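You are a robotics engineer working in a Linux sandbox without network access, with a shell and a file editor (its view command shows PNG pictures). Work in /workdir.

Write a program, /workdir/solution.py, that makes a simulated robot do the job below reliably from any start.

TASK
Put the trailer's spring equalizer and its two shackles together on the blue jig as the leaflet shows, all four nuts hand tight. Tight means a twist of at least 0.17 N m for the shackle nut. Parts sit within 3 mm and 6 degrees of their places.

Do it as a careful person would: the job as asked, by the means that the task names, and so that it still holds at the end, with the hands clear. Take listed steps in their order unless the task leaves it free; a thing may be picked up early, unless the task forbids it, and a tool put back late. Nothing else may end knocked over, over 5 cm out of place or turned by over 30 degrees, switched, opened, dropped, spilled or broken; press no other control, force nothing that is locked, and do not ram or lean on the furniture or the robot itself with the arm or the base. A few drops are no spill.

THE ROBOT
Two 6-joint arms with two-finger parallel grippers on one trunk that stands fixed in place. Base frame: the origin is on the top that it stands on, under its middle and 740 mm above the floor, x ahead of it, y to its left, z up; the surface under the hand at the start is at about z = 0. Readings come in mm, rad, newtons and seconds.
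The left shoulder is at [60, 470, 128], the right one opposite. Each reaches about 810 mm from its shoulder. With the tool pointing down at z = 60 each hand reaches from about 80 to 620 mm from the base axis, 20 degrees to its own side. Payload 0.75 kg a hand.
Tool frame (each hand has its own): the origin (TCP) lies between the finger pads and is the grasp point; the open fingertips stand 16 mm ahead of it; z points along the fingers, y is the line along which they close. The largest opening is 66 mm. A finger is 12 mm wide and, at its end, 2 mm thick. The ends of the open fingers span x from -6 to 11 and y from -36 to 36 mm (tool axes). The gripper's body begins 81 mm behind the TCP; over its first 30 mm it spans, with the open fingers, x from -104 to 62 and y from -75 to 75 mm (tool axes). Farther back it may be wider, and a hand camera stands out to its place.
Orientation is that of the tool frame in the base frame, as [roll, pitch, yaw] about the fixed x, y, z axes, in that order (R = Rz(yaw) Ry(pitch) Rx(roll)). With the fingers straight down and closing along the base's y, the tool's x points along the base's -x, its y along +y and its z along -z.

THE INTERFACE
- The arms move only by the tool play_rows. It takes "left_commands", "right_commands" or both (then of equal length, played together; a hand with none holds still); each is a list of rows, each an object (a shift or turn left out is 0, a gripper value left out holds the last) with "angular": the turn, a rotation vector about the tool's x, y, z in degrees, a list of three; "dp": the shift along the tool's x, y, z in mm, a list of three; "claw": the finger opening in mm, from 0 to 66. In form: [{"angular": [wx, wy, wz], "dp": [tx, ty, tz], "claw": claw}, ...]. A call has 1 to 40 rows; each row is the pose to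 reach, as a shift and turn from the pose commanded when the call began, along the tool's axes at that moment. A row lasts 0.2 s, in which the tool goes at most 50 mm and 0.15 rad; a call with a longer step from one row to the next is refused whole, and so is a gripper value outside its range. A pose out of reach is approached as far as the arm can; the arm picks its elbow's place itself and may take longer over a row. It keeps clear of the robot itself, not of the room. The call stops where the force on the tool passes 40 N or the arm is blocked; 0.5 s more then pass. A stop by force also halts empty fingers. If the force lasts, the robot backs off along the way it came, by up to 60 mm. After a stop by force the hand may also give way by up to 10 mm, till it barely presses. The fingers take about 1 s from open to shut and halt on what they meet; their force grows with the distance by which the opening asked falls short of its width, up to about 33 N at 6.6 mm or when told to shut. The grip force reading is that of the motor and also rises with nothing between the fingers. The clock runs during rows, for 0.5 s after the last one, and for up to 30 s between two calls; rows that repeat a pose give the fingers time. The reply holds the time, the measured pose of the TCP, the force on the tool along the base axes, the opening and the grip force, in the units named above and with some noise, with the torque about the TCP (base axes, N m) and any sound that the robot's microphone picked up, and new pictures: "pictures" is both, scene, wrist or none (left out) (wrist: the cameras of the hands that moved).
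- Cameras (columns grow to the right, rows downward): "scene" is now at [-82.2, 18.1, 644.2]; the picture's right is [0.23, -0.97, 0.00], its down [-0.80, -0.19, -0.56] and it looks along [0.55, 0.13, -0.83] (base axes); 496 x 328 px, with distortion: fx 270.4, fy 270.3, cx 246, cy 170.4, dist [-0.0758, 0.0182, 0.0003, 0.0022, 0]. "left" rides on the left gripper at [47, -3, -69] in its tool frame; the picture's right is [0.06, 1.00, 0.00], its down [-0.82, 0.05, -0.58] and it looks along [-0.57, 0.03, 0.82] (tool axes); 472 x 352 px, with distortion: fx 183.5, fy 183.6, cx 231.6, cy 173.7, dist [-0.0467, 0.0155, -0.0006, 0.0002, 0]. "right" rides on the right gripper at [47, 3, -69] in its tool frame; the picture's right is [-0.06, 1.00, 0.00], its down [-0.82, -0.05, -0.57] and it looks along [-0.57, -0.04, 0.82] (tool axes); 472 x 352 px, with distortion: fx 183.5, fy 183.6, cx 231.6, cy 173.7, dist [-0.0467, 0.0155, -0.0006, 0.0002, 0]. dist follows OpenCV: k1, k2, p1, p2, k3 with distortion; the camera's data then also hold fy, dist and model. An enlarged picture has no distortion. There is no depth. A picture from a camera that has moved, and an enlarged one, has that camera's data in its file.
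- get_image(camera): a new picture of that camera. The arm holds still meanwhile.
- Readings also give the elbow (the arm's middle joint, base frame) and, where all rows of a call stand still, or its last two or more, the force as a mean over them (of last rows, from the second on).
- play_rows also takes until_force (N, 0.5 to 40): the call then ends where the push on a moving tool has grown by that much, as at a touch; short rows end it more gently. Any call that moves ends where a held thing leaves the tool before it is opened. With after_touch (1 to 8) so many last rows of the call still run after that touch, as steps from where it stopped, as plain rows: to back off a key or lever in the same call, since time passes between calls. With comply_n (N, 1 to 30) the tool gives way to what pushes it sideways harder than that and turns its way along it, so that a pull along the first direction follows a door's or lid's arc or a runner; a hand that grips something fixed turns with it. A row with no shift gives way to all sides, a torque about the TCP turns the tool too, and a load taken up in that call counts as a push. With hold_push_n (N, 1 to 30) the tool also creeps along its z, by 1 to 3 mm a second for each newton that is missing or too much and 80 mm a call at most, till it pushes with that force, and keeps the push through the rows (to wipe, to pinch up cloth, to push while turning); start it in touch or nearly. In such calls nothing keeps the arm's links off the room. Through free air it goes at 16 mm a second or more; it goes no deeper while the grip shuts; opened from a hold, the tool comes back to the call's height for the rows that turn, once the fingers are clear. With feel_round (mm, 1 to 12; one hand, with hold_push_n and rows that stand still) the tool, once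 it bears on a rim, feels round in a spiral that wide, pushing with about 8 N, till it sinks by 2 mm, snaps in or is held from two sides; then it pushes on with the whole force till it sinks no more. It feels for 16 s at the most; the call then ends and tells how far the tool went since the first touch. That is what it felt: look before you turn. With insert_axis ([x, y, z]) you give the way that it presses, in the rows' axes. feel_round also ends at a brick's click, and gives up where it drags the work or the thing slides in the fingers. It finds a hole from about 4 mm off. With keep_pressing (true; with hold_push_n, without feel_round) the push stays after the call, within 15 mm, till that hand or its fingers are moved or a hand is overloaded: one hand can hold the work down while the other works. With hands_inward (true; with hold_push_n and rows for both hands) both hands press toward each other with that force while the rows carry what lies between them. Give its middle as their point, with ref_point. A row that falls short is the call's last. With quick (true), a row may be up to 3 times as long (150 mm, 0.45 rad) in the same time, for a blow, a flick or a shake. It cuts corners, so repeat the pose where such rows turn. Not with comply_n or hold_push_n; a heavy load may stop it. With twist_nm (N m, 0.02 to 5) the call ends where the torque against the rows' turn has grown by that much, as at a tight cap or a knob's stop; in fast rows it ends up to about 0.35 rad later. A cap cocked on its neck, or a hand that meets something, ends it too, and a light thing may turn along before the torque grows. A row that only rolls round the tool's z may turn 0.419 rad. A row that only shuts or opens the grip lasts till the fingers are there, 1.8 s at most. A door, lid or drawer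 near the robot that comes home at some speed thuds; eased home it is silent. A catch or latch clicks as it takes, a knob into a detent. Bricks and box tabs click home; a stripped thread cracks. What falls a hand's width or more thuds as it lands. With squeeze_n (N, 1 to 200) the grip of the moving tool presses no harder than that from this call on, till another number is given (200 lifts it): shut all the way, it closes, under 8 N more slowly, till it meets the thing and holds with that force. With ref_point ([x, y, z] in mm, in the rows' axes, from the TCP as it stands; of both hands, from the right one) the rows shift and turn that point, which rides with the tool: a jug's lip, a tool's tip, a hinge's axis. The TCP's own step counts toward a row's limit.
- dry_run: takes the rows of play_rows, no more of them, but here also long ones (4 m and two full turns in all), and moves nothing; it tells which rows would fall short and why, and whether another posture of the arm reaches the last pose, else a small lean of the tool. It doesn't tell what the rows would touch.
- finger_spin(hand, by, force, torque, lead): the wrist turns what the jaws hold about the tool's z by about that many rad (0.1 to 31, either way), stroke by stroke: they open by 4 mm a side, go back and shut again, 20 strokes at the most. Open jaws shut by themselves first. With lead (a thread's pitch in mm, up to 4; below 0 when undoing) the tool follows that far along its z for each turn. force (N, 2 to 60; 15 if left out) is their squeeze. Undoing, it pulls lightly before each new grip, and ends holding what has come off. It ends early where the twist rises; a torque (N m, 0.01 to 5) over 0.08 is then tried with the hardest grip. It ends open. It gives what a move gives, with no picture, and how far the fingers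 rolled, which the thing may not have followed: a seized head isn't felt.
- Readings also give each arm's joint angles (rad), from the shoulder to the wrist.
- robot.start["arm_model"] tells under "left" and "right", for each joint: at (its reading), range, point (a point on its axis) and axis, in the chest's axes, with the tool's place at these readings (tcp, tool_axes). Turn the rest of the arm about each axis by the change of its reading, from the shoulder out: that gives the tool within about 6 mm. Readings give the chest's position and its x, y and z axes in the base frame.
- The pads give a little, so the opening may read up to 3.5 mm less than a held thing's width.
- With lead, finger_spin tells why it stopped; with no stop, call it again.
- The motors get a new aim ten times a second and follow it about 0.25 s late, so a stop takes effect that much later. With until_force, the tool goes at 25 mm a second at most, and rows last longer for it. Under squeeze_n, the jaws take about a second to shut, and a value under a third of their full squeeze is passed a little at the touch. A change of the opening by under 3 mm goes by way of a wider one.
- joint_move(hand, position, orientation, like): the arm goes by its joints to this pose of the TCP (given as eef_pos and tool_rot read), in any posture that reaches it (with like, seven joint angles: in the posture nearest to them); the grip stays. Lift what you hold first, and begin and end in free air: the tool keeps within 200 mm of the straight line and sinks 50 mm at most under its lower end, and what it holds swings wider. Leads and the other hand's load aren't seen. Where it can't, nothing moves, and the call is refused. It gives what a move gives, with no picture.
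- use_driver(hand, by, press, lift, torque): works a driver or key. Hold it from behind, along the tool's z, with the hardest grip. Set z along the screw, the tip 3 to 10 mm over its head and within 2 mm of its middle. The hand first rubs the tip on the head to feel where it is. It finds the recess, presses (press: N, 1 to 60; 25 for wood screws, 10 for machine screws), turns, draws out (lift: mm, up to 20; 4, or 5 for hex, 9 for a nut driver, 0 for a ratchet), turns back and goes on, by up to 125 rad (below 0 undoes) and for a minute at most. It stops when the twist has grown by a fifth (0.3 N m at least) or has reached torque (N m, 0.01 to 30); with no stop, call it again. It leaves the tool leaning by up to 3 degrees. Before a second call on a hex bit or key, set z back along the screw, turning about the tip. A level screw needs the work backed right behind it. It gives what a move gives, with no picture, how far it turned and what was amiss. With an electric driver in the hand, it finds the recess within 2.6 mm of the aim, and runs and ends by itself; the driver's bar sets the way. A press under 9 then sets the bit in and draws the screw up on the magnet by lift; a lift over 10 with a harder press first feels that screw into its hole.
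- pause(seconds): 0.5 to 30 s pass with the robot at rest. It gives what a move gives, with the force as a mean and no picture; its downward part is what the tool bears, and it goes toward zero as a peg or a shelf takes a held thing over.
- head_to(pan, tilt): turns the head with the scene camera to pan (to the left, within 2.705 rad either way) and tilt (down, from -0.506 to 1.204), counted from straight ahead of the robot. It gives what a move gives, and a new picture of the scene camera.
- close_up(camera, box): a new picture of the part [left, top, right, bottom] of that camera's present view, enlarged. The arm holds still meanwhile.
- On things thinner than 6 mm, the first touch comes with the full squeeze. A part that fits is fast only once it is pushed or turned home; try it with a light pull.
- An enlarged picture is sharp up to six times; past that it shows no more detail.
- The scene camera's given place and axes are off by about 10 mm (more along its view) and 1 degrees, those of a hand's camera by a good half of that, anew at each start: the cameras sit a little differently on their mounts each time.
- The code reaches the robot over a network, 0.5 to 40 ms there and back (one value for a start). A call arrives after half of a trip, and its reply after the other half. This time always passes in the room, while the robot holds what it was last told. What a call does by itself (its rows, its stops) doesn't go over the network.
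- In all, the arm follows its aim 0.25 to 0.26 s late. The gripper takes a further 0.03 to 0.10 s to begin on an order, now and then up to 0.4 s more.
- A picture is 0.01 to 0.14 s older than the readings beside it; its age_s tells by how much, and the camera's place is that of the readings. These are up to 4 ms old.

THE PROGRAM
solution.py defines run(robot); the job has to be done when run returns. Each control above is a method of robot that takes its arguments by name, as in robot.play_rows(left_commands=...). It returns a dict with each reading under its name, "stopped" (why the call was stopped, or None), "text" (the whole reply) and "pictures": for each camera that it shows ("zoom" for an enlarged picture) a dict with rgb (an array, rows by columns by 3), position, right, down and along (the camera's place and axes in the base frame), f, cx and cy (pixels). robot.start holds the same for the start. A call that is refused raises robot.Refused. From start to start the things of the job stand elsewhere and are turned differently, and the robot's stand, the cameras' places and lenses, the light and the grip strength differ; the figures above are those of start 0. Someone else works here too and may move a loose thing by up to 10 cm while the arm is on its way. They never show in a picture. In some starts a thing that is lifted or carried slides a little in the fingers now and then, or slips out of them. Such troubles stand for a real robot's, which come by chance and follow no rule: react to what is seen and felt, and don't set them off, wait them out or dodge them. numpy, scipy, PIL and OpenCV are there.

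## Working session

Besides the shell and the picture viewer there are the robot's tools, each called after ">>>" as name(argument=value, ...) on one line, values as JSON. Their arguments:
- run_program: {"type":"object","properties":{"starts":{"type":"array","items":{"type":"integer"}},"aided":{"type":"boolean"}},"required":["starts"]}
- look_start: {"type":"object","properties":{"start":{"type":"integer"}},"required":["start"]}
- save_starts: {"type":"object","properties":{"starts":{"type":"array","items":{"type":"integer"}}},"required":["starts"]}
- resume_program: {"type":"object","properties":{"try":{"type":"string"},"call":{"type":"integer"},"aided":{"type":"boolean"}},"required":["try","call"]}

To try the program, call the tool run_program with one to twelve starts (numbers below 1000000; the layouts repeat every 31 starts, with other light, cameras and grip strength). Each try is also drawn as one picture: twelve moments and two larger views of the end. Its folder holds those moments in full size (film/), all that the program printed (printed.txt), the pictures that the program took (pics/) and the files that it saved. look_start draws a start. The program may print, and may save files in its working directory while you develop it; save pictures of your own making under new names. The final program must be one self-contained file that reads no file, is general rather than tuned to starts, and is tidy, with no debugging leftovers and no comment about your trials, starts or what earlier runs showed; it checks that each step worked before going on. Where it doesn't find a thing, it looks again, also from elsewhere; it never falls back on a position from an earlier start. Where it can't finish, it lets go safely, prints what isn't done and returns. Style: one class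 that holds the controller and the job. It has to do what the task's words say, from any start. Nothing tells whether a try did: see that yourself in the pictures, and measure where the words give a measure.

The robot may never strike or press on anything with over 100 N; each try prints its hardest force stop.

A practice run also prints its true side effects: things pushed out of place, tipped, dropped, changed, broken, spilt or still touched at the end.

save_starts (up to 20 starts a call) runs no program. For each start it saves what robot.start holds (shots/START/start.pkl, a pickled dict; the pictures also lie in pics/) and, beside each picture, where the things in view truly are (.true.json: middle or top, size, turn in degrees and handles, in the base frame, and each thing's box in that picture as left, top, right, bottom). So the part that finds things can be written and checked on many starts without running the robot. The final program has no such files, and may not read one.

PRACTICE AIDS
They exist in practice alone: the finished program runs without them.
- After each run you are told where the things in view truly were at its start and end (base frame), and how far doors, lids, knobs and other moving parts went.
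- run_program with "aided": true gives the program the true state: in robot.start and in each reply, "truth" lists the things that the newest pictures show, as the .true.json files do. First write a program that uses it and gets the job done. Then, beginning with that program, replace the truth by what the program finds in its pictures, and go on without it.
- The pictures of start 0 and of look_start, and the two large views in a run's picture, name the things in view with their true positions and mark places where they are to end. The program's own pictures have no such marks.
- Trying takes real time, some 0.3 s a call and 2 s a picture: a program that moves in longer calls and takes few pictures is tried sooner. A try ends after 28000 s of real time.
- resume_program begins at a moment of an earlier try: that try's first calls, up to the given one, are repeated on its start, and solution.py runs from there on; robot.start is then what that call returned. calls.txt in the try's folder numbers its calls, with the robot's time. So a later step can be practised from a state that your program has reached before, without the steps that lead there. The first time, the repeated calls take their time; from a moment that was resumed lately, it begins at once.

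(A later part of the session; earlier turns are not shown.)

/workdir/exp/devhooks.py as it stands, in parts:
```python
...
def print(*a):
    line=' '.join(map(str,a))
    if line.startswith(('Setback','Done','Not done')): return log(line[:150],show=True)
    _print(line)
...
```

>>> run_program(starts=[19,20,21,22])

```text
start 19: the program ran to its end; ended at 1389 s after 813 calls; force stops 0; side effects: none; picture: runs/038_start19/film.png
truly, at the start (base frame, mm): black equalizer middle [541.0, 337.0, 31.0], turned -31.0 degrees; two bolt shackle link middle [282.0, 402.0, 47.0], turned -2.0 degrees; shackle strap middle [460.0, -160.0, 22.0], turned -90.0 degrees; two bolt shackle link middle [128.0, 245.0, 12.0], turned 167.0 degrees; shackle strap middle [460.0, -225.0, 22.0], turned -90.0 degrees; bronze bushing middle [381.0, 391.0, 31.0], turned 71.0 degrees; bronze bushing middle [224.0, 341.0, 31.0], turned -89.0 degrees; bronze bushing middle [264.0, 87.0, 31.0], turned 123.0 degrees; bronze bushing middle [284.0, -15.0, 31.0], turned -138.0 degrees; bronze bushing middle [530.0, 143.0, 31.0], turned -44.0 degrees; shackle washer middle [350.0, -150.0, 19.0], turned -90.0 degrees; shackle washer middle [350.0, -205.0, 19.0], turned -90.0 degrees; shackle washer middle [350.0, -260.0, 19.0], turned -90.0 degrees; shackle washer middle [350.0, -315.0, 19.0], turned -90.0 degrees; shackle nut middle [220.0, 43.0, 15.0], turned -151.0 degrees; shackle nut middle [258.0, -245.0, 15.0], turned -24.0 degrees
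truly, at the end (base frame, mm): black equalizer middle [435.0, 15.0, 56.0], turned -90.0 degrees; two bolt shackle link middle [382.0, -58.0, 61.0], turned -91.0 degrees; shackle strap middle [383.0, 88.0, 81.0], turned 89.0 degrees; two bolt shackle link middle [383.0, 88.0, 61.0], turned -91.0 degrees; shackle strap middle [382.0, -58.0, 81.0], turned -91.0 degrees; bronze bushing middle [350.0, 88.0, 56.0], turned 49.0 degrees; bronze bushing middle [416.0, 87.0, 56.0], turned -7.0 degrees; bronze bushing middle [455.0, 15.0, 56.0], turned 92.0 degrees; bronze bushing middle [415.0, -59.0, 56.0], turned -113.0 degrees; bronze bushing middle [349.0, -58.0, 56.0], turned -97.0 degrees; shackle washer middle [415.0, 87.0, 85.0], turned 42.0 degrees; shackle washer middle [349.0, -58.0, 85.0], turned -122.0 degrees; shackle washer middle [350.0, 89.0, 85.0], turned 76.0 degrees; shackle nut middle [416.0, 87.0, 93.0], turned 37.0 degrees; shackle nut middle [349.0, -58.0, 93.0], turned 95.0 degrees; shackle nut middle [415.0, -59.0, 93.0], turned -14.0 degrees
Setback: the right arm did not get there (stopped in row 13 (right hand): the held thing left the tool; the commanded pose is now the measured one).
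Done: the equalizer and both shackles are together, and all four nuts are tight.

start 20: the program ran to its end; ended at 1203 s after 749 calls; force stops 0; side effects: none; picture: runs/038_start20/film.png
truly, at the start (base frame, mm): black equalizer middle [499.0, 253.0, 31.0], turned 126.0 degrees; two bolt shackle link middle [353.0, 293.0, 51.0], turned -63.0 degrees; shackle strap middle [460.0, -260.0, 22.0], turned -90.0 degrees; two bolt shackle link middle [253.0, -31.0, 51.0], turned 110.0 degrees; shackle strap middle [460.0, -325.0, 22.0], turned -90.0 degrees; bronze bushing middle [179.0, 300.0, 11.0], turned 91.0 degrees; bronze bushing middle [140.0, 44.0, 22.0], turned 168.0 degrees; bronze bushing middle [184.0, 352.0, 22.0], turned -20.0 degrees; bronze bushing middle [232.0, -145.0, 31.0], turned -22.0 degrees; bronze bushing middle [165.0, 135.0, 22.0], turned -48.0 degrees; shackle washer middle [350.0, -250.0, 19.0], turned -90.0 degrees; shackle washer middle [350.0, -305.0, 19.0], turned -90.0 degrees; shackle washer middle [350.0, -360.0, 19.0], turned -90.0 degrees; shackle washer middle [350.0, -415.0, 19.0], turned -90.0 degrees; shackle nut middle [198.0, -227.0, 10.0], turned 37.0 degrees; shackle nut middle [244.0, -280.0, 15.0], turned 2.0 degrees
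truly, at the end (base frame, mm): black equalizer middle [435.0, -85.0, 56.0], turned -90.0 degrees; two bolt shackle link middle [382.0, -157.0, 61.0], turned -92.0 degrees; shackle strap middle [382.0, -157.0, 81.0], turned -92.0 degrees; two bolt shackle link middle [383.0, -12.0, 61.0], turned 89.0 degrees; shackle strap middle [383.0, -11.0, 81.0], turned -92.0 degrees; bronze bushing middle [455.0, -85.0, 56.0], turned 128.0 degrees; bronze bushing middle [350.0, -11.0, 56.0], turned -24.0 degrees; bronze bushing middle [348.0, -156.0, 56.0], turned -94.0 degrees; shackle washer middle [414.0, -159.0, 85.0], turned -47.0 degrees; shackle washer middle [349.0, -156.0, 85.0], turned -63.0 degrees; shackle washer middle [416.0, -12.0, 85.0], turned 89.0 degrees; shackle nut middle [349.0, -156.0, 93.0], turned -21.0 degrees; shackle nut middle [350.0, -11.0, 93.0], turned 93.0 degrees; shackle nut middle [416.0, -12.0, 93.0], turned 44.0 degrees; shackle nut middle [415.0, -158.0, 93.0], turned -73.0 degrees
Setback: the right arm did not get there (stopped in row 14 (right hand): the held thing left the tool; the commanded pose is now the measured one).
Done: the equalizer and both shackles are together, and all four nuts are tight.

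start 21: the program ran to its end; ended at 1154 s after 711 calls; force stops 0; side effects: none; picture: runs/038_start21/film.png
truly, at the start (base frame, mm): black equalizer middle [388.0, 383.0, 31.0], turned 97.0 degrees; two bolt shackle link middle [118.0, 95.0, 51.0], turned -180.0 degrees; shackle strap middle [360.0, -160.0, 22.0], turned -90.0 degrees; two bolt shackle link middle [235.0, 260.0, 51.0], turned -90.0 degrees; shackle strap middle [360.0, -225.0, 22.0], turned -90.0 degrees; bronze bushing middle [-27.0, 289.0, 22.0], turned -23.0 degrees; bronze bushing middle [259.0, 381.0, 31.0], turned -77.0 degrees; bronze bushing middle [352.0, 249.0, 31.0], turned -149.0 degrees; bronze bushing middle [78.0, 189.0, 11.0], turned -90.0 degrees; bronze bushing middle [148.0, 313.0, 31.0], turned 29.0 degrees; shackle washer middle [250.0, -150.0, 19.0], turned -90.0 degrees; shackle washer middle [250.0, -205.0, 19.0], turned -90.0 degrees; shackle washer middle [250.0, -260.0, 19.0], turned -90.0 degrees; shackle washer middle [250.0, -315.0, 19.0], turned -90.0 degrees; shackle nut middle [194.0, 19.0, 15.0], turned -41.0 degrees; shackle nut middle [49.0, -249.0, 6.0], turned -19.0 degrees
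truly, at the end (base frame, mm): black equalizer middle [335.0, 14.0, 56.0], turned -90.0 degrees; two bolt shackle link middle [283.0, 88.0, 61.0], turned 88.0 degrees; shackle strap middle [283.0, 89.0, 81.0], turned -92.0 degrees; two bolt shackle link middle [282.0, -57.0, 61.0], turned -92.0 degrees; shackle strap middle [282.0, -57.0, 81.0], turned -92.0 degrees; bronze bushing middle [249.0, -56.0, 56.0], turned 180.0 degrees; bronze bushing middle [250.0, 89.0, 56.0], turned 85.0 degrees; shackle washer middle [315.0, -58.0, 85.0], turned -60.0 degrees; shackle washer middle [249.0, -56.0, 85.0], turned -128.0 degrees; shackle washer middle [315.0, 87.0, 85.0], turned 61.0 degrees; shackle washer middle [250.0, 90.0, 85.0], turned 82.0 degrees; shackle nut middle [250.0, 89.0, 93.0], turned 151.0 degrees; shackle nut middle [315.0, -58.0, 93.0], turned 40.0 degrees; shackle nut middle [316.0, 87.0, 93.0], turned -74.0 degrees; shackle nut middle [249.0, -56.0, 93.0], turned 39.0 degrees
Done: the equalizer and both shackles are together, and all four nuts are tight.

start 22: the program ran to its end; ended at 1394 s after 815 calls; force stops 0; side effects: none; picture: runs/038_start22/film.png
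truly, at the start (base frame, mm): black equalizer middle [542.0, 344.0, 31.0], turned -122.0 degrees; two bolt shackle link middle [402.0, 172.0, 51.0], turned -114.0 degrees; shackle strap middle [460.0, -160.0, 22.0], turned -90.0 degrees; two bolt shackle link middle [297.0, 410.0, 51.0], turned 91.0 degrees; shackle strap middle [460.0, -225.0, 22.0], turned -90.0 degrees; bronze bushing middle [319.0, 271.0, 31.0], turned -161.0 degrees; bronze bushing middle [290.0, 140.0, 31.0], turned -6.0 degrees; bronze bushing middle [287.0, -1.0, 31.0], turned 144.0 degrees; bronze bushing middle [519.0, 123.0, 31.0], turned -23.0 degrees; bronze bushing middle [350.0, 366.0, 31.0], turned 107.0 degrees; shackle washer middle [350.0, -150.0, 19.0], turned -90.0 degrees; shackle washer middle [350.0, -205.0, 19.0], turned -90.0 degrees; shackle washer middle [350.0, -260.0, 19.0], turned -90.0 degrees; shackle washer middle [350.0, -315.0, 19.0], turned -90.0 degrees; shackle nut middle [529.0, 2.0, 15.0], turned 91.0 degrees; shackle nut middle [536.0, -50.0, 15.0], turned -156.0 degrees
truly, at the end (base frame, mm): black equalizer middle [434.0, 15.0, 56.0], turned -90.0 degrees; two bolt shackle link middle [381.0, -57.0, 61.0], turned -91.0 degrees; shackle strap middle [382.0, 88.0, 81.0], turned 89.0 degrees; two bolt shackle link middle [382.0, 88.0, 61.0], turned 88.0 degrees; shackle strap middle [382.0, -57.0, 81.0], turned -92.0 degrees; bronze bushing middle [455.0, 15.0, 56.0], turned -173.0 degrees; bronze bushing middle [348.0, -57.0, 56.0], turned -56.0 degrees; bronze bushing middle [414.0, -59.0, 56.0], turned 172.0 degrees; bronze bushing middle [349.0, 89.0, 56.0], turned 126.0 degrees; bronze bushing middle [415.0, 87.0, 56.0], turned 30.0 degrees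; shackle washer middle [415.0, 88.0, 85.0], turned 43.0 degrees; shackle washer middle [348.0, -56.0, 85.0], turned -121.0 degrees; shackle washer middle [414.0, -58.0, 85.0], turned -121.0 degrees; shackle nut middle [416.0, 87.0, 93.0], turned 108.0 degrees; shackle nut middle [350.0, 89.0, 93.0], turned 7.0 degrees; shackle nut middle [348.0, -57.0, 93.0], turned 33.0 degrees
Setback: the fingers slipped on a nut.
Setback: the right arm did not get there (stopped in row 5 (right hand): the held thing left the tool; the commanded pose is now the measured one).
Done: the equalizer and both shackles are together, and all four nuts are tight.
```

```bash
cd /workdir; ls runs/038_start19 runs/038_start19/film; cat > exp/ends.py <<'EOF'
import sys,cv2,glob,numpy as np
rows=[]
for r in sys.argv[1:]:
    im=cv2.imread(f'runs/{r}/film.png'); rows.append(im[600:,:640])
while len(rows)%2: rows.append(0*rows[0])
cv2.imwrite('/tmp/ends.png',np.vstack([np.hstack(rows[i:i+2]) for i in range(0,len(rows),2)]))
EOF
python3 exp/ends.py 038_start19 038_start20 038_start21 038_start22; head -c 600 runs/038_start22/calls.txt; python3 -c "
import cv2,glob
for f in sorted(glob.glob('runs/038_start19/film/*'))[-3:]: print(f,cv2.imread(f).shape if f.endswith(('png','jpg')) else '')"
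```

```text
runs/038_start19:
calls.txt
film
film.png
pics
printed.txt
solution.py

runs/038_start19/film:
00_0s.png
01_57s.png
02_110s.png
03_161s.png
04_237s.png
05_330s.png
06_509s.png
07_690s.png
08_864s.png
09_1010s.png
10_1244s.png
11_1389s.png
1 6.2 s play_rows
2 6.9 s joint_move
3 11.0 s play_rows
4 11.8 s joint_move
5 13.0 s head_to
6 13.0 s close_up
7 13.0 s close_up
8 14.3 s head_to
9 14.3 s close_up
10 14.3 s close_up
11 14.4 s close_up
12 14.4 s close_up
13 14.4 s close_up
14 14.4 s close_up
15 14.4 s close_up
16 14.4 s close_up
17 14.4 s close_up
18 14.4 s close_up
19 14.5 s close_up
20 14.5 s close_up
21 14.5 s close_up
22 49.2 s play_rows
23 49.2 s close_up
24 49.3 s close_up
25 52.9 s play_rows
26 52.9 s close_up
27 55.7 s play_rows
28 55.7 s close_up
29 60.2 s play_rows
30 60.2 s close_up
31 63.0 s play_rows
32 63.0 s cloruns/038_start19/film/09_1010s.png (400, 640, 3)
runs/038_start19/film/10_1244s.png (400, 640, 3)
runs/038_start19/film/11_1389s.png (400, 640, 3)
```

```bash
cd /workdir && cat > exp/ends.py <<'EOF'
import sys,cv2,glob,numpy as np
T=[]
for r in sys.argv[1:]:
    im=cv2.imread(sorted(glob.glob(f'runs/{r}/film/*.png'))[-1]); f=im.astype(float)+5
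    b=cv2.GaussianBlur(np.log(f[...,0]**2/f[...,1]/f[...,2]).clip(.6,None),(0,0),28); y,x=np.unravel_index(b.argmax(),b.shape); y=max(y,75)
    c=cv2.resize(im[y-75:y+40,x-80:x+80],(557,400),interpolation=cv2.INTER_CUBIC); c=np.clip(c*min(2.,120/c.mean()),0,255).astype(np.uint8)
    cv2.putText(c,r,(5,20),0,.7,(255,0,255),2); T.append(c)
while len(T)%2: T.append(0*T[0])
cv2.imwrite('/tmp/ends.png',np.vstack([np.hstack(T[i:i+2]) for i in range(0,len(T),2)]))
EOF
python3 exp/ends.py 038_start19 038_start20 038_start21 038_start22
```

```text
(no output)
```

View /tmp/ends.png

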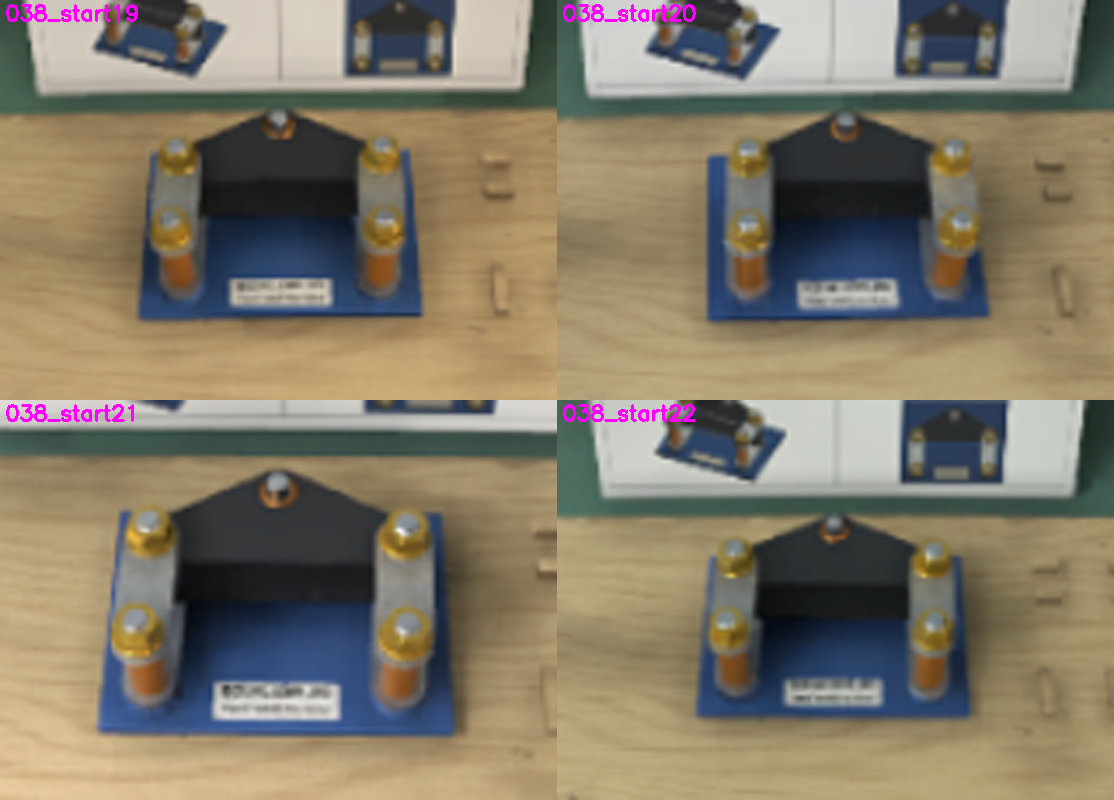

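>>> run_program(starts=[23,24,25,26])

```text
start 23: the program ran to its end; ended at 1292 s after 789 calls; force stops 1, the hardest at 40 N; side effects: none; picture: runs/039_start23/film.png
truly, at the start (base frame, mm): black equalizer middle [271.0, 343.0, 27.0], turned 31.0 degrees; two bolt shackle link middle [470.0, 136.0, 51.0], turned 66.0 degrees; shackle strap middle [460.0, -260.0, 22.0], turned -90.0 degrees; two bolt shackle link middle [286.0, 99.0, 51.0], turned -71.0 degrees; shackle strap middle [460.0, -325.0, 22.0], turned -90.0 degrees; bronze bushing middle [383.0, 128.0, 31.0], turned 39.0 degrees; bronze bushing middle [220.0, 28.0, 31.0], turned -37.0 degrees; bronze bushing middle [198.0, 184.0, 22.0], turned -64.0 degrees; bronze bushing middle [593.0, 166.0, 22.0], turned 160.0 degrees; bronze bushing middle [260.0, -156.0, 31.0], turned -139.0 degrees; shackle washer middle [350.0, -250.0, 19.0], turned -90.0 degrees; shackle washer middle [350.0, -305.0, 19.0], turned -90.0 degrees; shackle washer middle [350.0, -360.0, 19.0], turned -90.0 degrees; shackle washer middle [350.0, -415.0, 19.0], turned -90.0 degrees; shackle nut middle [278.0, 15.0, 15.0], turned -179.0 degrees; shackle nut middle [196.0, -472.0, 11.0], turned 80.0 degrees
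truly, at the end (base frame, mm): black equalizer middle [435.0, -86.0, 56.0], turned -90.0 degrees; two bolt shackle link middle [381.0, -12.0, 61.0], turned 89.0 degrees; shackle strap middle [383.0, -157.0, 81.0], turned -91.0 degrees; two bolt shackle link middle [382.0, -158.0, 61.0], turned 89.0 degrees; shackle strap middle [382.0, -12.0, 81.0], turned -91.0 degrees; bronze bushing middle [415.0, -159.0, 56.0], turned 70.0 degrees; bronze bushing middle [455.0, -85.0, 56.0], turned -21.0 degrees; bronze bushing middle [349.0, -157.0, 56.0], turned -110.0 degrees; bronze bushing middle [349.0, -12.0, 56.0], turned -127.0 degrees; bronze bushing middle [414.0, -13.0, 56.0], turned -144.0 degrees; shackle washer middle [415.0, -158.0, 85.0], turned -91.0 degrees; shackle washer middle [349.0, -12.0, 85.0], turned -122.0 degrees; shackle washer middle [349.0, -157.0, 85.0], turned -107.0 degrees; shackle washer middle [415.0, -13.0, 85.0], turned -68.0 degrees; shackle nut middle [349.0, -157.0, 93.0], turned -147.0 degrees; shackle nut middle [415.0, -13.0, 93.0], turned 162.0 degrees
Setback: the right arm did not get there (stopped in row 1 (right hand): the force on the tool passed its limit at 40 N (the readings are from after the stop); the commanded pose is now the measured one).
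Done: the equalizer and both shackles are together, and all four nuts are tight.

start 24: the program ran to its end; ended at 1254 s after 782 calls; force stops 0; side effects: none; picture: runs/039_start24/film.png
truly, at the start (base frame, mm): black equalizer middle [435.0, 270.0, 31.0], turned -90.0 degrees; two bolt shackle link middle [324.0, 204.0, 51.0], turned -78.0 degrees; shackle strap middle [410.0, -160.0, 22.0], turned -90.0 degrees; two bolt shackle link middle [70.0, 294.0, 42.0], turned 177.0 degrees; shackle strap middle [410.0, -225.0, 22.0], turned -90.0 degrees; bronze bushing middle [487.0, 111.0, 31.0], turned 156.0 degrees; bronze bushing middle [139.0, 336.0, 15.0], turned 86.0 degrees; bronze bushing middle [330.0, 413.0, 31.0], turned 76.0 degrees; bronze bushing middle [92.0, 189.0, 22.0], turned -176.0 degrees; bronze bushing middle [369.0, 300.0, 31.0], turned -112.0 degrees; shackle washer middle [300.0, -150.0, 19.0], turned -90.0 degrees; shackle washer middle [300.0, -205.0, 19.0], turned -90.0 degrees; shackle washer middle [300.0, -260.0, 19.0], turned -90.0 degrees; shackle washer middle [300.0, -315.0, 19.0], turned -90.0 degrees; shackle nut middle [471.0, -288.0, 15.0], turned -64.0 degrees; shackle nut middle [176.0, -241.0, 15.0], turned -122.0 degrees
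truly, at the end (base frame, mm): black equalizer middle [384.0, 16.0, 56.0], turned -90.0 degrees; two bolt shackle link middle [331.0, -57.0, 61.0], turned -91.0 degrees; shackle strap middle [331.0, 89.0, 81.0], turned 90.0 degrees; two bolt shackle link middle [331.0, 89.0, 61.0], turned 89.0 degrees; shackle strap middle [331.0, -56.0, 81.0], turned -91.0 degrees; bronze bushing middle [298.0, 89.0, 56.0], turned 108.0 degrees; bronze bushing middle [364.0, -57.0, 56.0], turned -2.0 degrees; bronze bushing middle [298.0, -56.0, 56.0], turned -162.0 degrees; bronze bushing middle [404.0, 16.0, 56.0], turned -158.0 degrees; shackle washer middle [364.0, 89.0, 85.0], turned 120.0 degrees; shackle washer middle [364.0, -57.0, 85.0], turned -120.0 degrees; shackle washer middle [298.0, -57.0, 85.0], turned -59.0 degrees; shackle washer middle [298.0, 89.0, 85.0], turned 102.0 degrees; shackle nut middle [298.0, -56.0, 93.0], turned 93.0 degrees; shackle nut middle [364.0, -57.0, 93.0], turned -26.0 degrees; shackle nut middle [298.0, 90.0, 93.0], turned -80.0 degrees
Setback: the right arm did not get there (stopped in row 7 (right hand): the held thing left the tool; the commanded pose is now the measured one).
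Done: the equalizer and both shackles are together, and all four nuts are tight.

start 25: the program ran to its end; ended at 1317 s after 793 calls; force stops 0; side effects: none; picture: runs/039_start25/film.png
truly, at the start (base frame, mm): black equalizer middle [479.0, 283.0, 31.0], turned -20.0 degrees; two bolt shackle link middle [350.0, 142.0, 51.0], turned 22.0 degrees; shackle strap middle [410.0, -210.0, 22.0], turned -90.0 degrees; two bolt shackle link middle [120.0, 299.0, 42.0], turned -139.0 degrees; shackle strap middle [410.0, -275.0, 22.0], turned -90.0 degrees; bronze bushing middle [354.0, 327.0, 31.0], turned -117.0 degrees; bronze bushing middle [300.0, 406.0, 11.0], turned 0.0 degrees; bronze bushing middle [424.0, 130.0, 31.0], turned 67.0 degrees; bronze bushing middle [189.0, 131.0, 31.0], turned 162.0 degrees; bronze bushing middle [467.0, 3.0, 31.0], turned 159.0 degrees; shackle washer middle [300.0, -200.0, 19.0], turned -90.0 degrees; shackle washer middle [300.0, -255.0, 19.0], turned -90.0 degrees; shackle washer middle [300.0, -310.0, 19.0], turned -90.0 degrees; shackle washer middle [300.0, -365.0, 19.0], turned -90.0 degrees; shackle nut middle [26.0, -307.0, 6.0], turned 145.0 degrees; shackle nut middle [446.0, -323.0, 15.0], turned -165.0 degrees
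truly, at the end (base frame, mm): black equalizer middle [385.0, -35.0, 56.0], turned -91.0 degrees; two bolt shackle link middle [331.0, -107.0, 61.0], turned -92.0 degrees; shackle strap middle [331.0, -107.0, 81.0], turned -92.0 degrees; two bolt shackle link middle [332.0, 38.0, 61.0], turned 89.0 degrees; shackle strap middle [333.0, 39.0, 81.0], turned -91.0 degrees; bronze bushing middle [298.0, -106.0, 56.0], turned -102.0 degrees; bronze bushing middle [366.0, 38.0, 56.0], turned -47.0 degrees; bronze bushing middle [405.0, -35.0, 56.0], turned 67.0 degrees; bronze bushing middle [300.0, 39.0, 56.0], turned 158.0 degrees; shackle washer middle [364.0, -108.0, 85.0], turned -47.0 degrees; shackle washer middle [300.0, 39.0, 85.0], turned -90.0 degrees; shackle nut middle [300.0, 39.0, 93.0], turned -147.0 degrees; shackle nut middle [364.0, -108.0, 93.0], turned -19.0 degrees; shackle nut middle [298.0, -106.0, 93.0], turned 156.0 degrees; shackle nut middle [366.0, 38.0, 93.0], turned -18.0 degrees
Setback: the nut is not where it was.
Done: the equalizer and both shackles are together, and all four nuts are tight.

start 26: the program ran to its end; ended at 1737 s after 1434 calls; force stops 0; side effects: none; picture: runs/039_start26/film.png
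truly, at the start (base frame, mm): black equalizer middle [96.0, 282.0, 29.0], turned 95.0 degrees; two bolt shackle link middle [138.0, -30.0, 51.0], turned 77.0 degrees; shackle strap middle [360.0, -160.0, 22.0], turned -90.0 degrees; two bolt shackle link middle [338.0, 402.0, 51.0], turned 76.0 degrees; shackle strap middle [360.0, -225.0, 22.0], turned -90.0 degrees; bronze bushing middle [332.0, 280.0, 31.0], turned 178.0 degrees; bronze bushing middle [417.0, 139.0, 31.0], turned -55.0 degrees; bronze bushing middle [59.0, 80.0, 22.0], turned 175.0 degrees; bronze bushing middle [81.0, 185.0, 11.0], turned -90.0 degrees; bronze bushing middle [249.0, 401.0, 31.0], turned 56.0 degrees; shackle washer middle [250.0, -150.0, 19.0], turned -90.0 degrees; shackle washer middle [250.0, -205.0, 19.0], turned -90.0 degrees; shackle washer middle [250.0, -260.0, 19.0], turned -90.0 degrees; shackle washer middle [250.0, -315.0, 19.0], turned -90.0 degrees; shackle nut middle [171.0, -277.0, 15.0], turned -3.0 degrees; shackle nut middle [333.0, -357.0, 15.0], turned 44.0 degrees
truly, at the end (base frame, mm): black equalizer middle [335.0, 14.0, 56.0], turned -90.0 degrees; two bolt shackle link middle [282.0, 88.0, 61.0], turned 88.0 degrees; shackle strap middle [283.0, 88.0, 81.0], turned -91.0 degrees; two bolt shackle link middle [281.0, -58.0, 61.0], turned -92.0 degrees; shackle strap middle [282.0, -58.0, 81.0], turned -92.0 degrees; bronze bushing middle [354.0, 14.0, 56.0], turned 146.0 degrees; bronze bushing middle [249.0, 89.0, 56.0], turned 33.0 degrees; bronze bushing middle [248.0, -57.0, 56.0], turned 5.0 degrees; shackle washer middle [314.0, -59.0, 85.0], turned -63.0 degrees; shackle washer middle [249.0, -57.0, 85.0], turned -123.0 degrees; shackle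 washer middle [315.0, 87.0, 86.0], turned 57.0 degrees; shackle washer middle [249.0, 89.0, 85.0], turned 79.0 degrees; shackle nut middle [248.0, -57.0, 93.0], turned 98.0 degrees; shackle nut middle [249.0, 89.0, 93.0], turned -148.0 degrees; shackle nut middle [297.0, -303.0, 15.0], turned 62.0 degrees; shackle nut middle [314.0, -59.0, 93.0], turned 94.0 degrees
Setback: the fingers missed the nut.
Setback: the right arm did not get there (stopped in row 9 (right hand): the arm was blocked (upper arm on something outside); the commanded pose is now the measured one).
Setback: the right arm did not get there (stopped in row 9 (right hand): the arm was blocked (upper arm on something outside); the commanded pose is now the measured one).
Setback: the right arm did not get there (stopped in row 9 (right hand): the arm was blocked (upper arm on something outside); the commanded pose is now the measured one).
Setback: the right arm did not get there (stopped in row 9 (right hand): the arm was blocked (upper arm on something outside); the commanded pose is now the measured one).
Setback: the right arm did not get there (stopped in row 9 (right hand): the arm was blocked (upper arm on something outside); the commanded pose is now the measured one).
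Setback: the right arm did not get there (stopped in row 9 (right hand): the arm was blocked (upper arm on something outside); the commanded pose is now the measured one).
Setback: the right arm did not get there (stopped in row 9 (right hand): the arm was blocked (upper arm on something outside); the commanded pose is now the measured one).
Setback: the right arm did not get there (stopped in row 9 (right hand): the arm was blocked (upper arm on something outside); the commanded pose is now the measured one).
Setback: the right arm did not get there (stopped in row 9 (right hand): the arm was blocked (upper arm on something outside); the commanded pose is now the measured one).
Setback: the right arm did not get there (stopped in row 9 (right hand): the arm was blocked (upper arm on something outside); the commanded pose is now the measured one).
Setback: the right arm did not get there (stopped in row 9 (right hand): the arm was blocked (upper arm on something outside); the commanded pose is now the measured one).
Not done: still to be put on are nut, nut.
```

View /workdir/runs/039_start26/film.png

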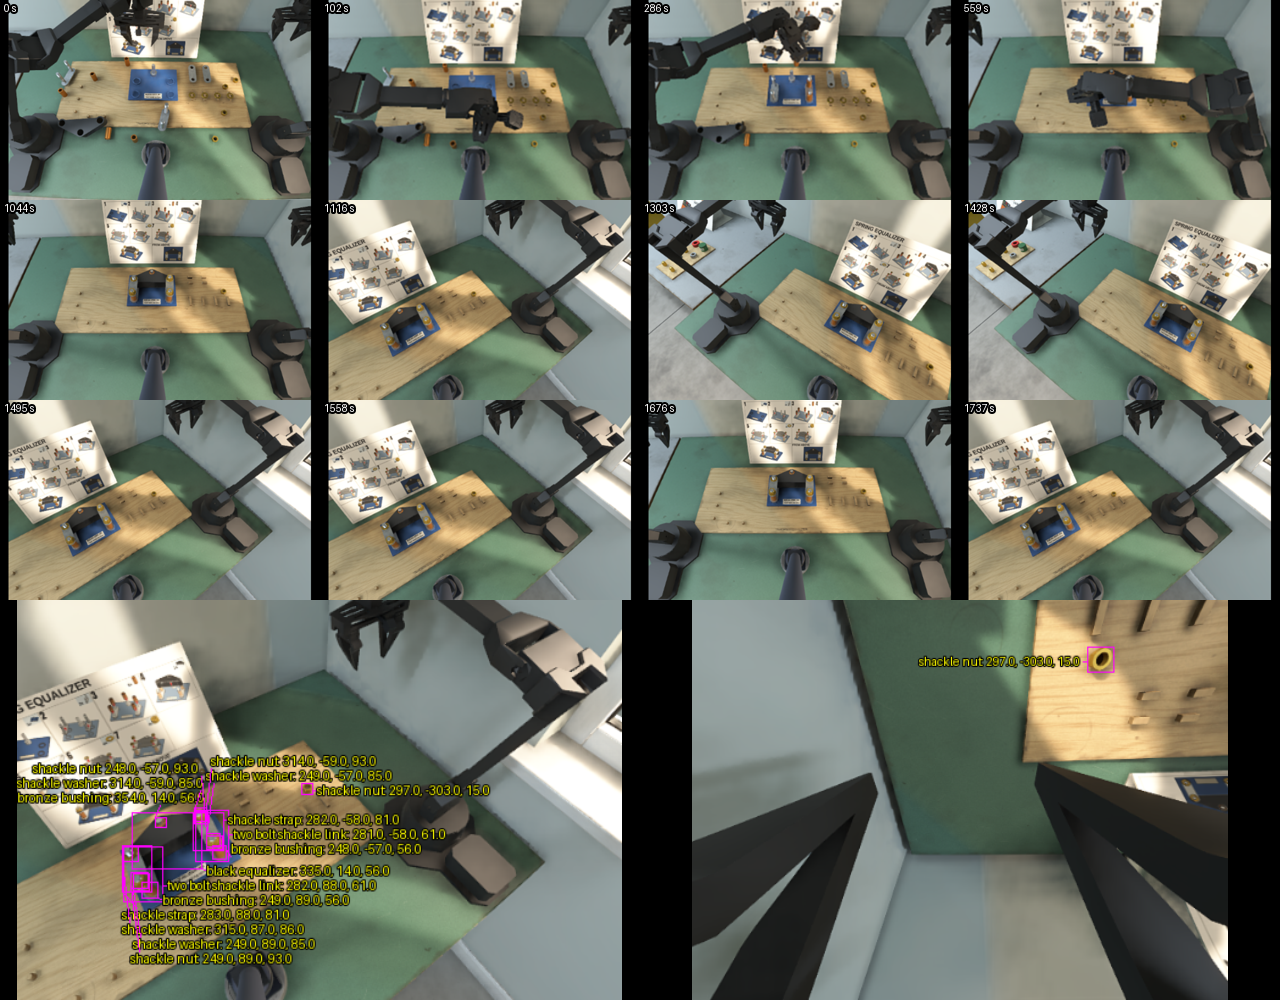

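```bash
cd /workdir; python3 - <<'EOF'
L=[l.split() for l in open('runs/039_start26/calls.txt')]
s=''
for l in L[470:900]:
    n=int(l[0]); 
    if n%30==0: s+='\n%d %s: '%(n,l[1])
    s+={'play_rows':'p','close_up':'C','head_to':'H','joint_move':'J','pause':'_'}.get(l[3].strip(',:'),l[3])+('!' if len(l)>4 else '')
print(s); print([' '.join(l) for l in L if len(l)>4][:3])
print(sum(l[3]=='close_up' for l in L), sum(l[3]=='head_to' for l in L))
EOF
ls runs/039_start26/pics | grep -c zoom.png; ls runs/039_start26/pics | sort -n | head -12
```

```text
pppppCppp
480 741.5: CpJCpppppppppCpCCCpppCppCppppp
510 784.9: CppppppCpppppCpppppCpppppCpppp
540 841.5: pCppppppppppCpppCpJCppppppppCp
570 888.4: CppppppppCpppppppCpCCCppCpCppp
600 939.4: ppCpppppCpppppCpppppCppppppCpp
630 995.8: pppCpppppppppCpppCpJCpCpCppppp
660 1034.6: p_pppHCCCCCCCCCCCCCHCCCCCCCCCC
690 1048.3: CCCHCCCCCCCCCCCCCpCpCpCpCpCpCp
720 1083.8: pCpCpCpCpCp_pJpHCCCCCCCCCCCCCH
750 1112.5: CCCCCCCCCCCCCHCCCCCCCCCCCCCpCp
780 1124.9: CpCpCpCpCppCpCpCpCpCp_pJpHCCCC
810 1172.9: CCCCCCCCCHCCCCCCCCCCCCCHCCCCCC
840 1179.6: CCCCCCCpCpCpCpCpCpCppCpCpCpCpC
870 1227.2: p_pJpHCCCCCCCCCCCCCHCCCCCCCCCC
900 1240.4: C
[]
726 35
726
000_left.json
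000_left.png
000_right.json
000_right.png
000_scene.json
000_scene.png
006_scene.json
006_scene.png
007_zoom.json
007_zoom.png
008_zoom.json
008_zoom.png
```

```bash
cd /workdir && ls src exp runs | tail -80 && wc -l src/*.py solution.py
```

```text
021_start4
021_start5
021_start6
021_start8
022_start0
022_start13
022_start6
022_start8
023_start0
023_start10
023_start6
023_start8
024_start31
024_start32
024_start33
024_start34
024_start35
024_start36
024_start46
024_start8
025_start34
025_start36
025_start39
025_start45
026_start36
027_start45
028_start45
029_start45
030_start45
031_start65
031_start66
031_start67
031_start77
032_start65
032_start66
032_start67
032_start77
033_start32
033_start43
033_start65
033_start67
034_start71
034_start96
034_start97
034_start98
035_start63
035_start64
035_start73
035_start75
036_start68
036_start69
036_start70
036_start74
037_start16
037_start17
037_start18
037_start99
038_start19
038_start20
038_start21
038_start22
039_start23
039_start24
039_start25
039_start26

src:
a_math.py
b_shapes.py
c_parts.py
d_vision.py
d_wsurvey.py
e_arm.py
f_plan.py
g_control.py
h_see.py
i_handle.py
j_nuts.py
k_job.py
z_run.py
    80 src/a_math.py
   122 src/b_shapes.py
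   213 src/c_parts.py
   206 src/d_vision.py
   145 src/d_wsurvey.py
    97 src/e_arm.py
    84 src/f_plan.py
   175 src/g_control.py
   130 src/h_see.py
   399 src/i_handle.py
    91 src/j_nuts.py
   150 src/k_job.py
     4 src/z_run.py
  1896 solution.py
  3792 total
```

```bash
cd /workdir && cat src/h_see.py
```

```text
    # ------------------------------------------------------------ looking

    def enlarge(self, camera, directions):
        """An enlarged picture that takes in these directions (camera axes) as far as the camera sees them."""
        lens = self.lenses[camera]
        size = np.array(np.shape(lens["rgb"])[1::-1])
        flat = directions[:, :2] / np.maximum(directions[:, 2:], 1e-3)
        pixels = np.clip(lens["f"] * flat + [lens["cx"], lens["cy"]], 0, size)
        half = size * np.clip((np.ptp(pixels, axis=0) / size).max(), 1 / 6, 1) / 2
        middle = np.clip((pixels.min(0) + pixels.max(0)) / 2, half, size - half)
        box = np.round(np.r_[middle - half, middle + half]).astype(int).tolist()
        return self.robot.close_up(camera=camera, box=box)["pictures"]["zoom"]

    def panorama(self, camera, f):
        """A wide and sharp view, put together from enlarged pictures."""
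        tile = np.ptp(TABLE_SIGHT, axis=0) / (4, 3)
        boxes = [TABLE_SIGHT[0] + tile * np.add(corner, [[-0.04], [1.04]]) for corner in product(range(4), range(3))]
        return make_view(stitch([self.enlarge(camera, np.c_[box, [1, 1]]) for box in [TABLE_SIGHT] + boxes], f))

    def look(self, arm, points, margin=8.0):
        """A hand camera's view of points, set in the jig's frame."""
        points = (np.reshape(points, (-1, 1, 3)) + margin * np.r_[np.eye(3), -np.eye(3)]).reshape(-1, 3)
        view = make_view(self.enlarge(arm.name, apply(inv(tool_of(arm) @ arm.mount), points)))
        arm.angles = angles_for(inv(arm.shoulder) @ view.frame @ inv(arm.given_mount))
        view.tool = tool_of(arm)
        view.frame, view.screens = view.tool @ arm.mount, [(fingers(round(arm.width)), view.tool, 1.0)]
        return view

    def find_jig(self):
        """Find the jig with the head camera; from then on, everything is reckoned in the jig's frame."""
        for pan, tilt in HEAD_POSES:
            self.take_readings(self.robot.head_to(pan=pan, tilt=tilt))
            wide = make_view(self.enlarge("scene", np.c_[TABLE_SIGHT, [1, 1]]))
            for place, yaw in blue_plates(wide):
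                corners = apply(pose(turn(Z * yaw), place), box_corners(JIG) * 1.3)
                views = [make_view(self.enlarge("scene", apply(inv(wide.frame), corners))), wide]
                found = search(views, [(JIG, np.eye(4)), (BOARD, np.eye(4))],
                               [pose(turn(Z * (yaw + twist)), place) for twist in (0, -0.05, 0.05)],
                               (15, 15, 15, 0.03, 0.03, 0.05), 25, 10)
                if found.score > 0.4:
                    self.head = inv(found.frame)
                    self.base = inv(pose(turn(Z * heading(found.frame[:, 0])), found.frame[:3, 3] * [1, 1, 0]))
                    for arm in self.arms:
                        arm.given_base = self.base @ arm.shoulder
                        set_model(arm, arm.model)
                    self.jig_found = True
                    return
        raise RuntimeError("the jig is not in sight")

    def sight_fingers(self, arm):
        view = self.look(arm, apply(tool_of(arm), [(4, -36, 12), (4, 36, 12)]), 14)
        view.frame, view.screens = arm.mount, []
        guesses = [pose(turn(Z * twist), arm.mount[:3, 2] * depth) for depth in (0, -5, 5, -10, 10, -15, 15)
                   for twist in (-0.015, 0.015)]
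        found = search([view], [(fingers(round(arm.width)), np.eye(4))], guesses, (8, 8, 8, 0.02, 0.02, 0.03), 16, 2)
        if found.score > 0.5:
            add_sighting(arm, view, found, None)
        return found.score > 0.5

    def calibrate(self, arm):
        """Learn where an arm's tool and camera truly are, from sights of its fingers and of the jig."""
        seen, seen_fingers = 0, False
        for twist, lean, aside, height in CALIBRATION_LOOKS:
            self.travel(arm, raised(arm, vantage(arm, np.zeros(3), height, twist, lean, aside), 140), 50)
            view = self.look(arm, box_corners(JIG), 15)
            seen_fingers = seen_fingers or self.sight_fingers(arm)
            view.frame = view.tool @ arm.mount
            rough = seen < 3
            guesses = [pose(turn(Z * a), Z * z) for z in (0, -10, 10) for a in (0, -0.05, 0.05, -0.1, 0.1)]
            found = search([view], [(JIG, np.eye(4))], guesses, (15, 15, 15, 0.08, 0.08, 0.08),
                           35 if rough else 15, 9 if rough else 5, enough=0.62)
            if found.score > 0.5:
                add_sighting(arm, view, found, motors_for(arm, view.tool))
                seen += 1
            if seen >= 6 and seen_fingers:
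                arm.calibrated = True
                return
        raise RuntimeError(f"the {arm.name} hand's camera does not find the jig")

    def table_views(self):
        """Ever more views of the table: from the head, then from the hands."""
        for arm in self.arms:
            self.park(arm)
        for pan, tilt in HEAD_POSES:
            self.take_readings(self.robot.head_to(pan=pan, tilt=tilt))
            view = self.panorama("scene", 1000)
            view.frame, view.screens = self.head @ view.frame, [(p.kind.shape, p.frame, 0.5) for p in self.parts]
            found = search([view], [(JIG, np.eye(4)), (BOARD, np.eye(4))], [np.eye(4)],
                           (8, 8, 8, 0.02, 0.02, 0.02), 20, 6)
            if found.score > 0.4:
                view.frame = inv(found.frame) @ view.frame
            if not pan:
                self.leaflet = find_leaflet(view)
            view.screens = []
            yield view
        for arm, y, x in product(self.arms, (80, 320), (90, -90, -270)):
            if arm.calibrated:
                spot = np.array([x, np.sign(arm.base[1, 3]) * y, 0])
                self.travel(arm, self.clear_above(arm, vantage(arm, spot * [0.85, 1, 1], 290), WIDE_OPEN), WIDE_OPEN)
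                yield self.look(arm, spot, 150)

    def missing(self, sort):
        return sum(seat.kind is sort for seat in self.seats) - sum(part.kind is sort for part in self.parts)

    def enlist(self, found):
        """Take the best of some sightings for the parts that are still missing."""
        for part in sorted(found, key=lambda option: -option.merit):
            if self.missing(part.kind) and not any(coincide(part, other) for other in self.parts):
                self.parts.append(Record(kind=part.kind, frame=part.frame, width=part.kind.grips[0].width - 1,
                                         seat=None, tight=False))

    def survey(self):
        """Find the loose parts anew, in as many views as it takes. Doubtful sightings are the last resort."""
        self.parts, doubtful = [part for part in self.parts if part.seat or self.seat_under(part)], []
        for view in self.table_views():
            fixed = view.screens + [(JIG_TOP, np.eye(4), 0.5), (LEAFLET, self.leaflet, 0), (ROBOT, self.base, 0)]
            known = None
            while known != len(self.parts):
                known, view.screens = len(self.parts), fixed + [(p.kind.shape, p.frame, 0.5) for p in self.parts]
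                found = find_parts(view, [sort for sort in KINDS if self.missing(sort)], (TABLE, self.base))
                for part in found:
                    part.merit -= 0.15 * sum(norm(part.frame[:3, 3] - place) < 15 for place in self.doubted_places)
                self.enlist([part for part in found if part.merit > 0.8])
                doubtful += [part for part in found if part.merit <= 0.8]
            if len(self.parts) == len(self.seats):
                break
        if self.fruitless > 2:
            self.enlist(doubtful)
        self.surveyed = True
```

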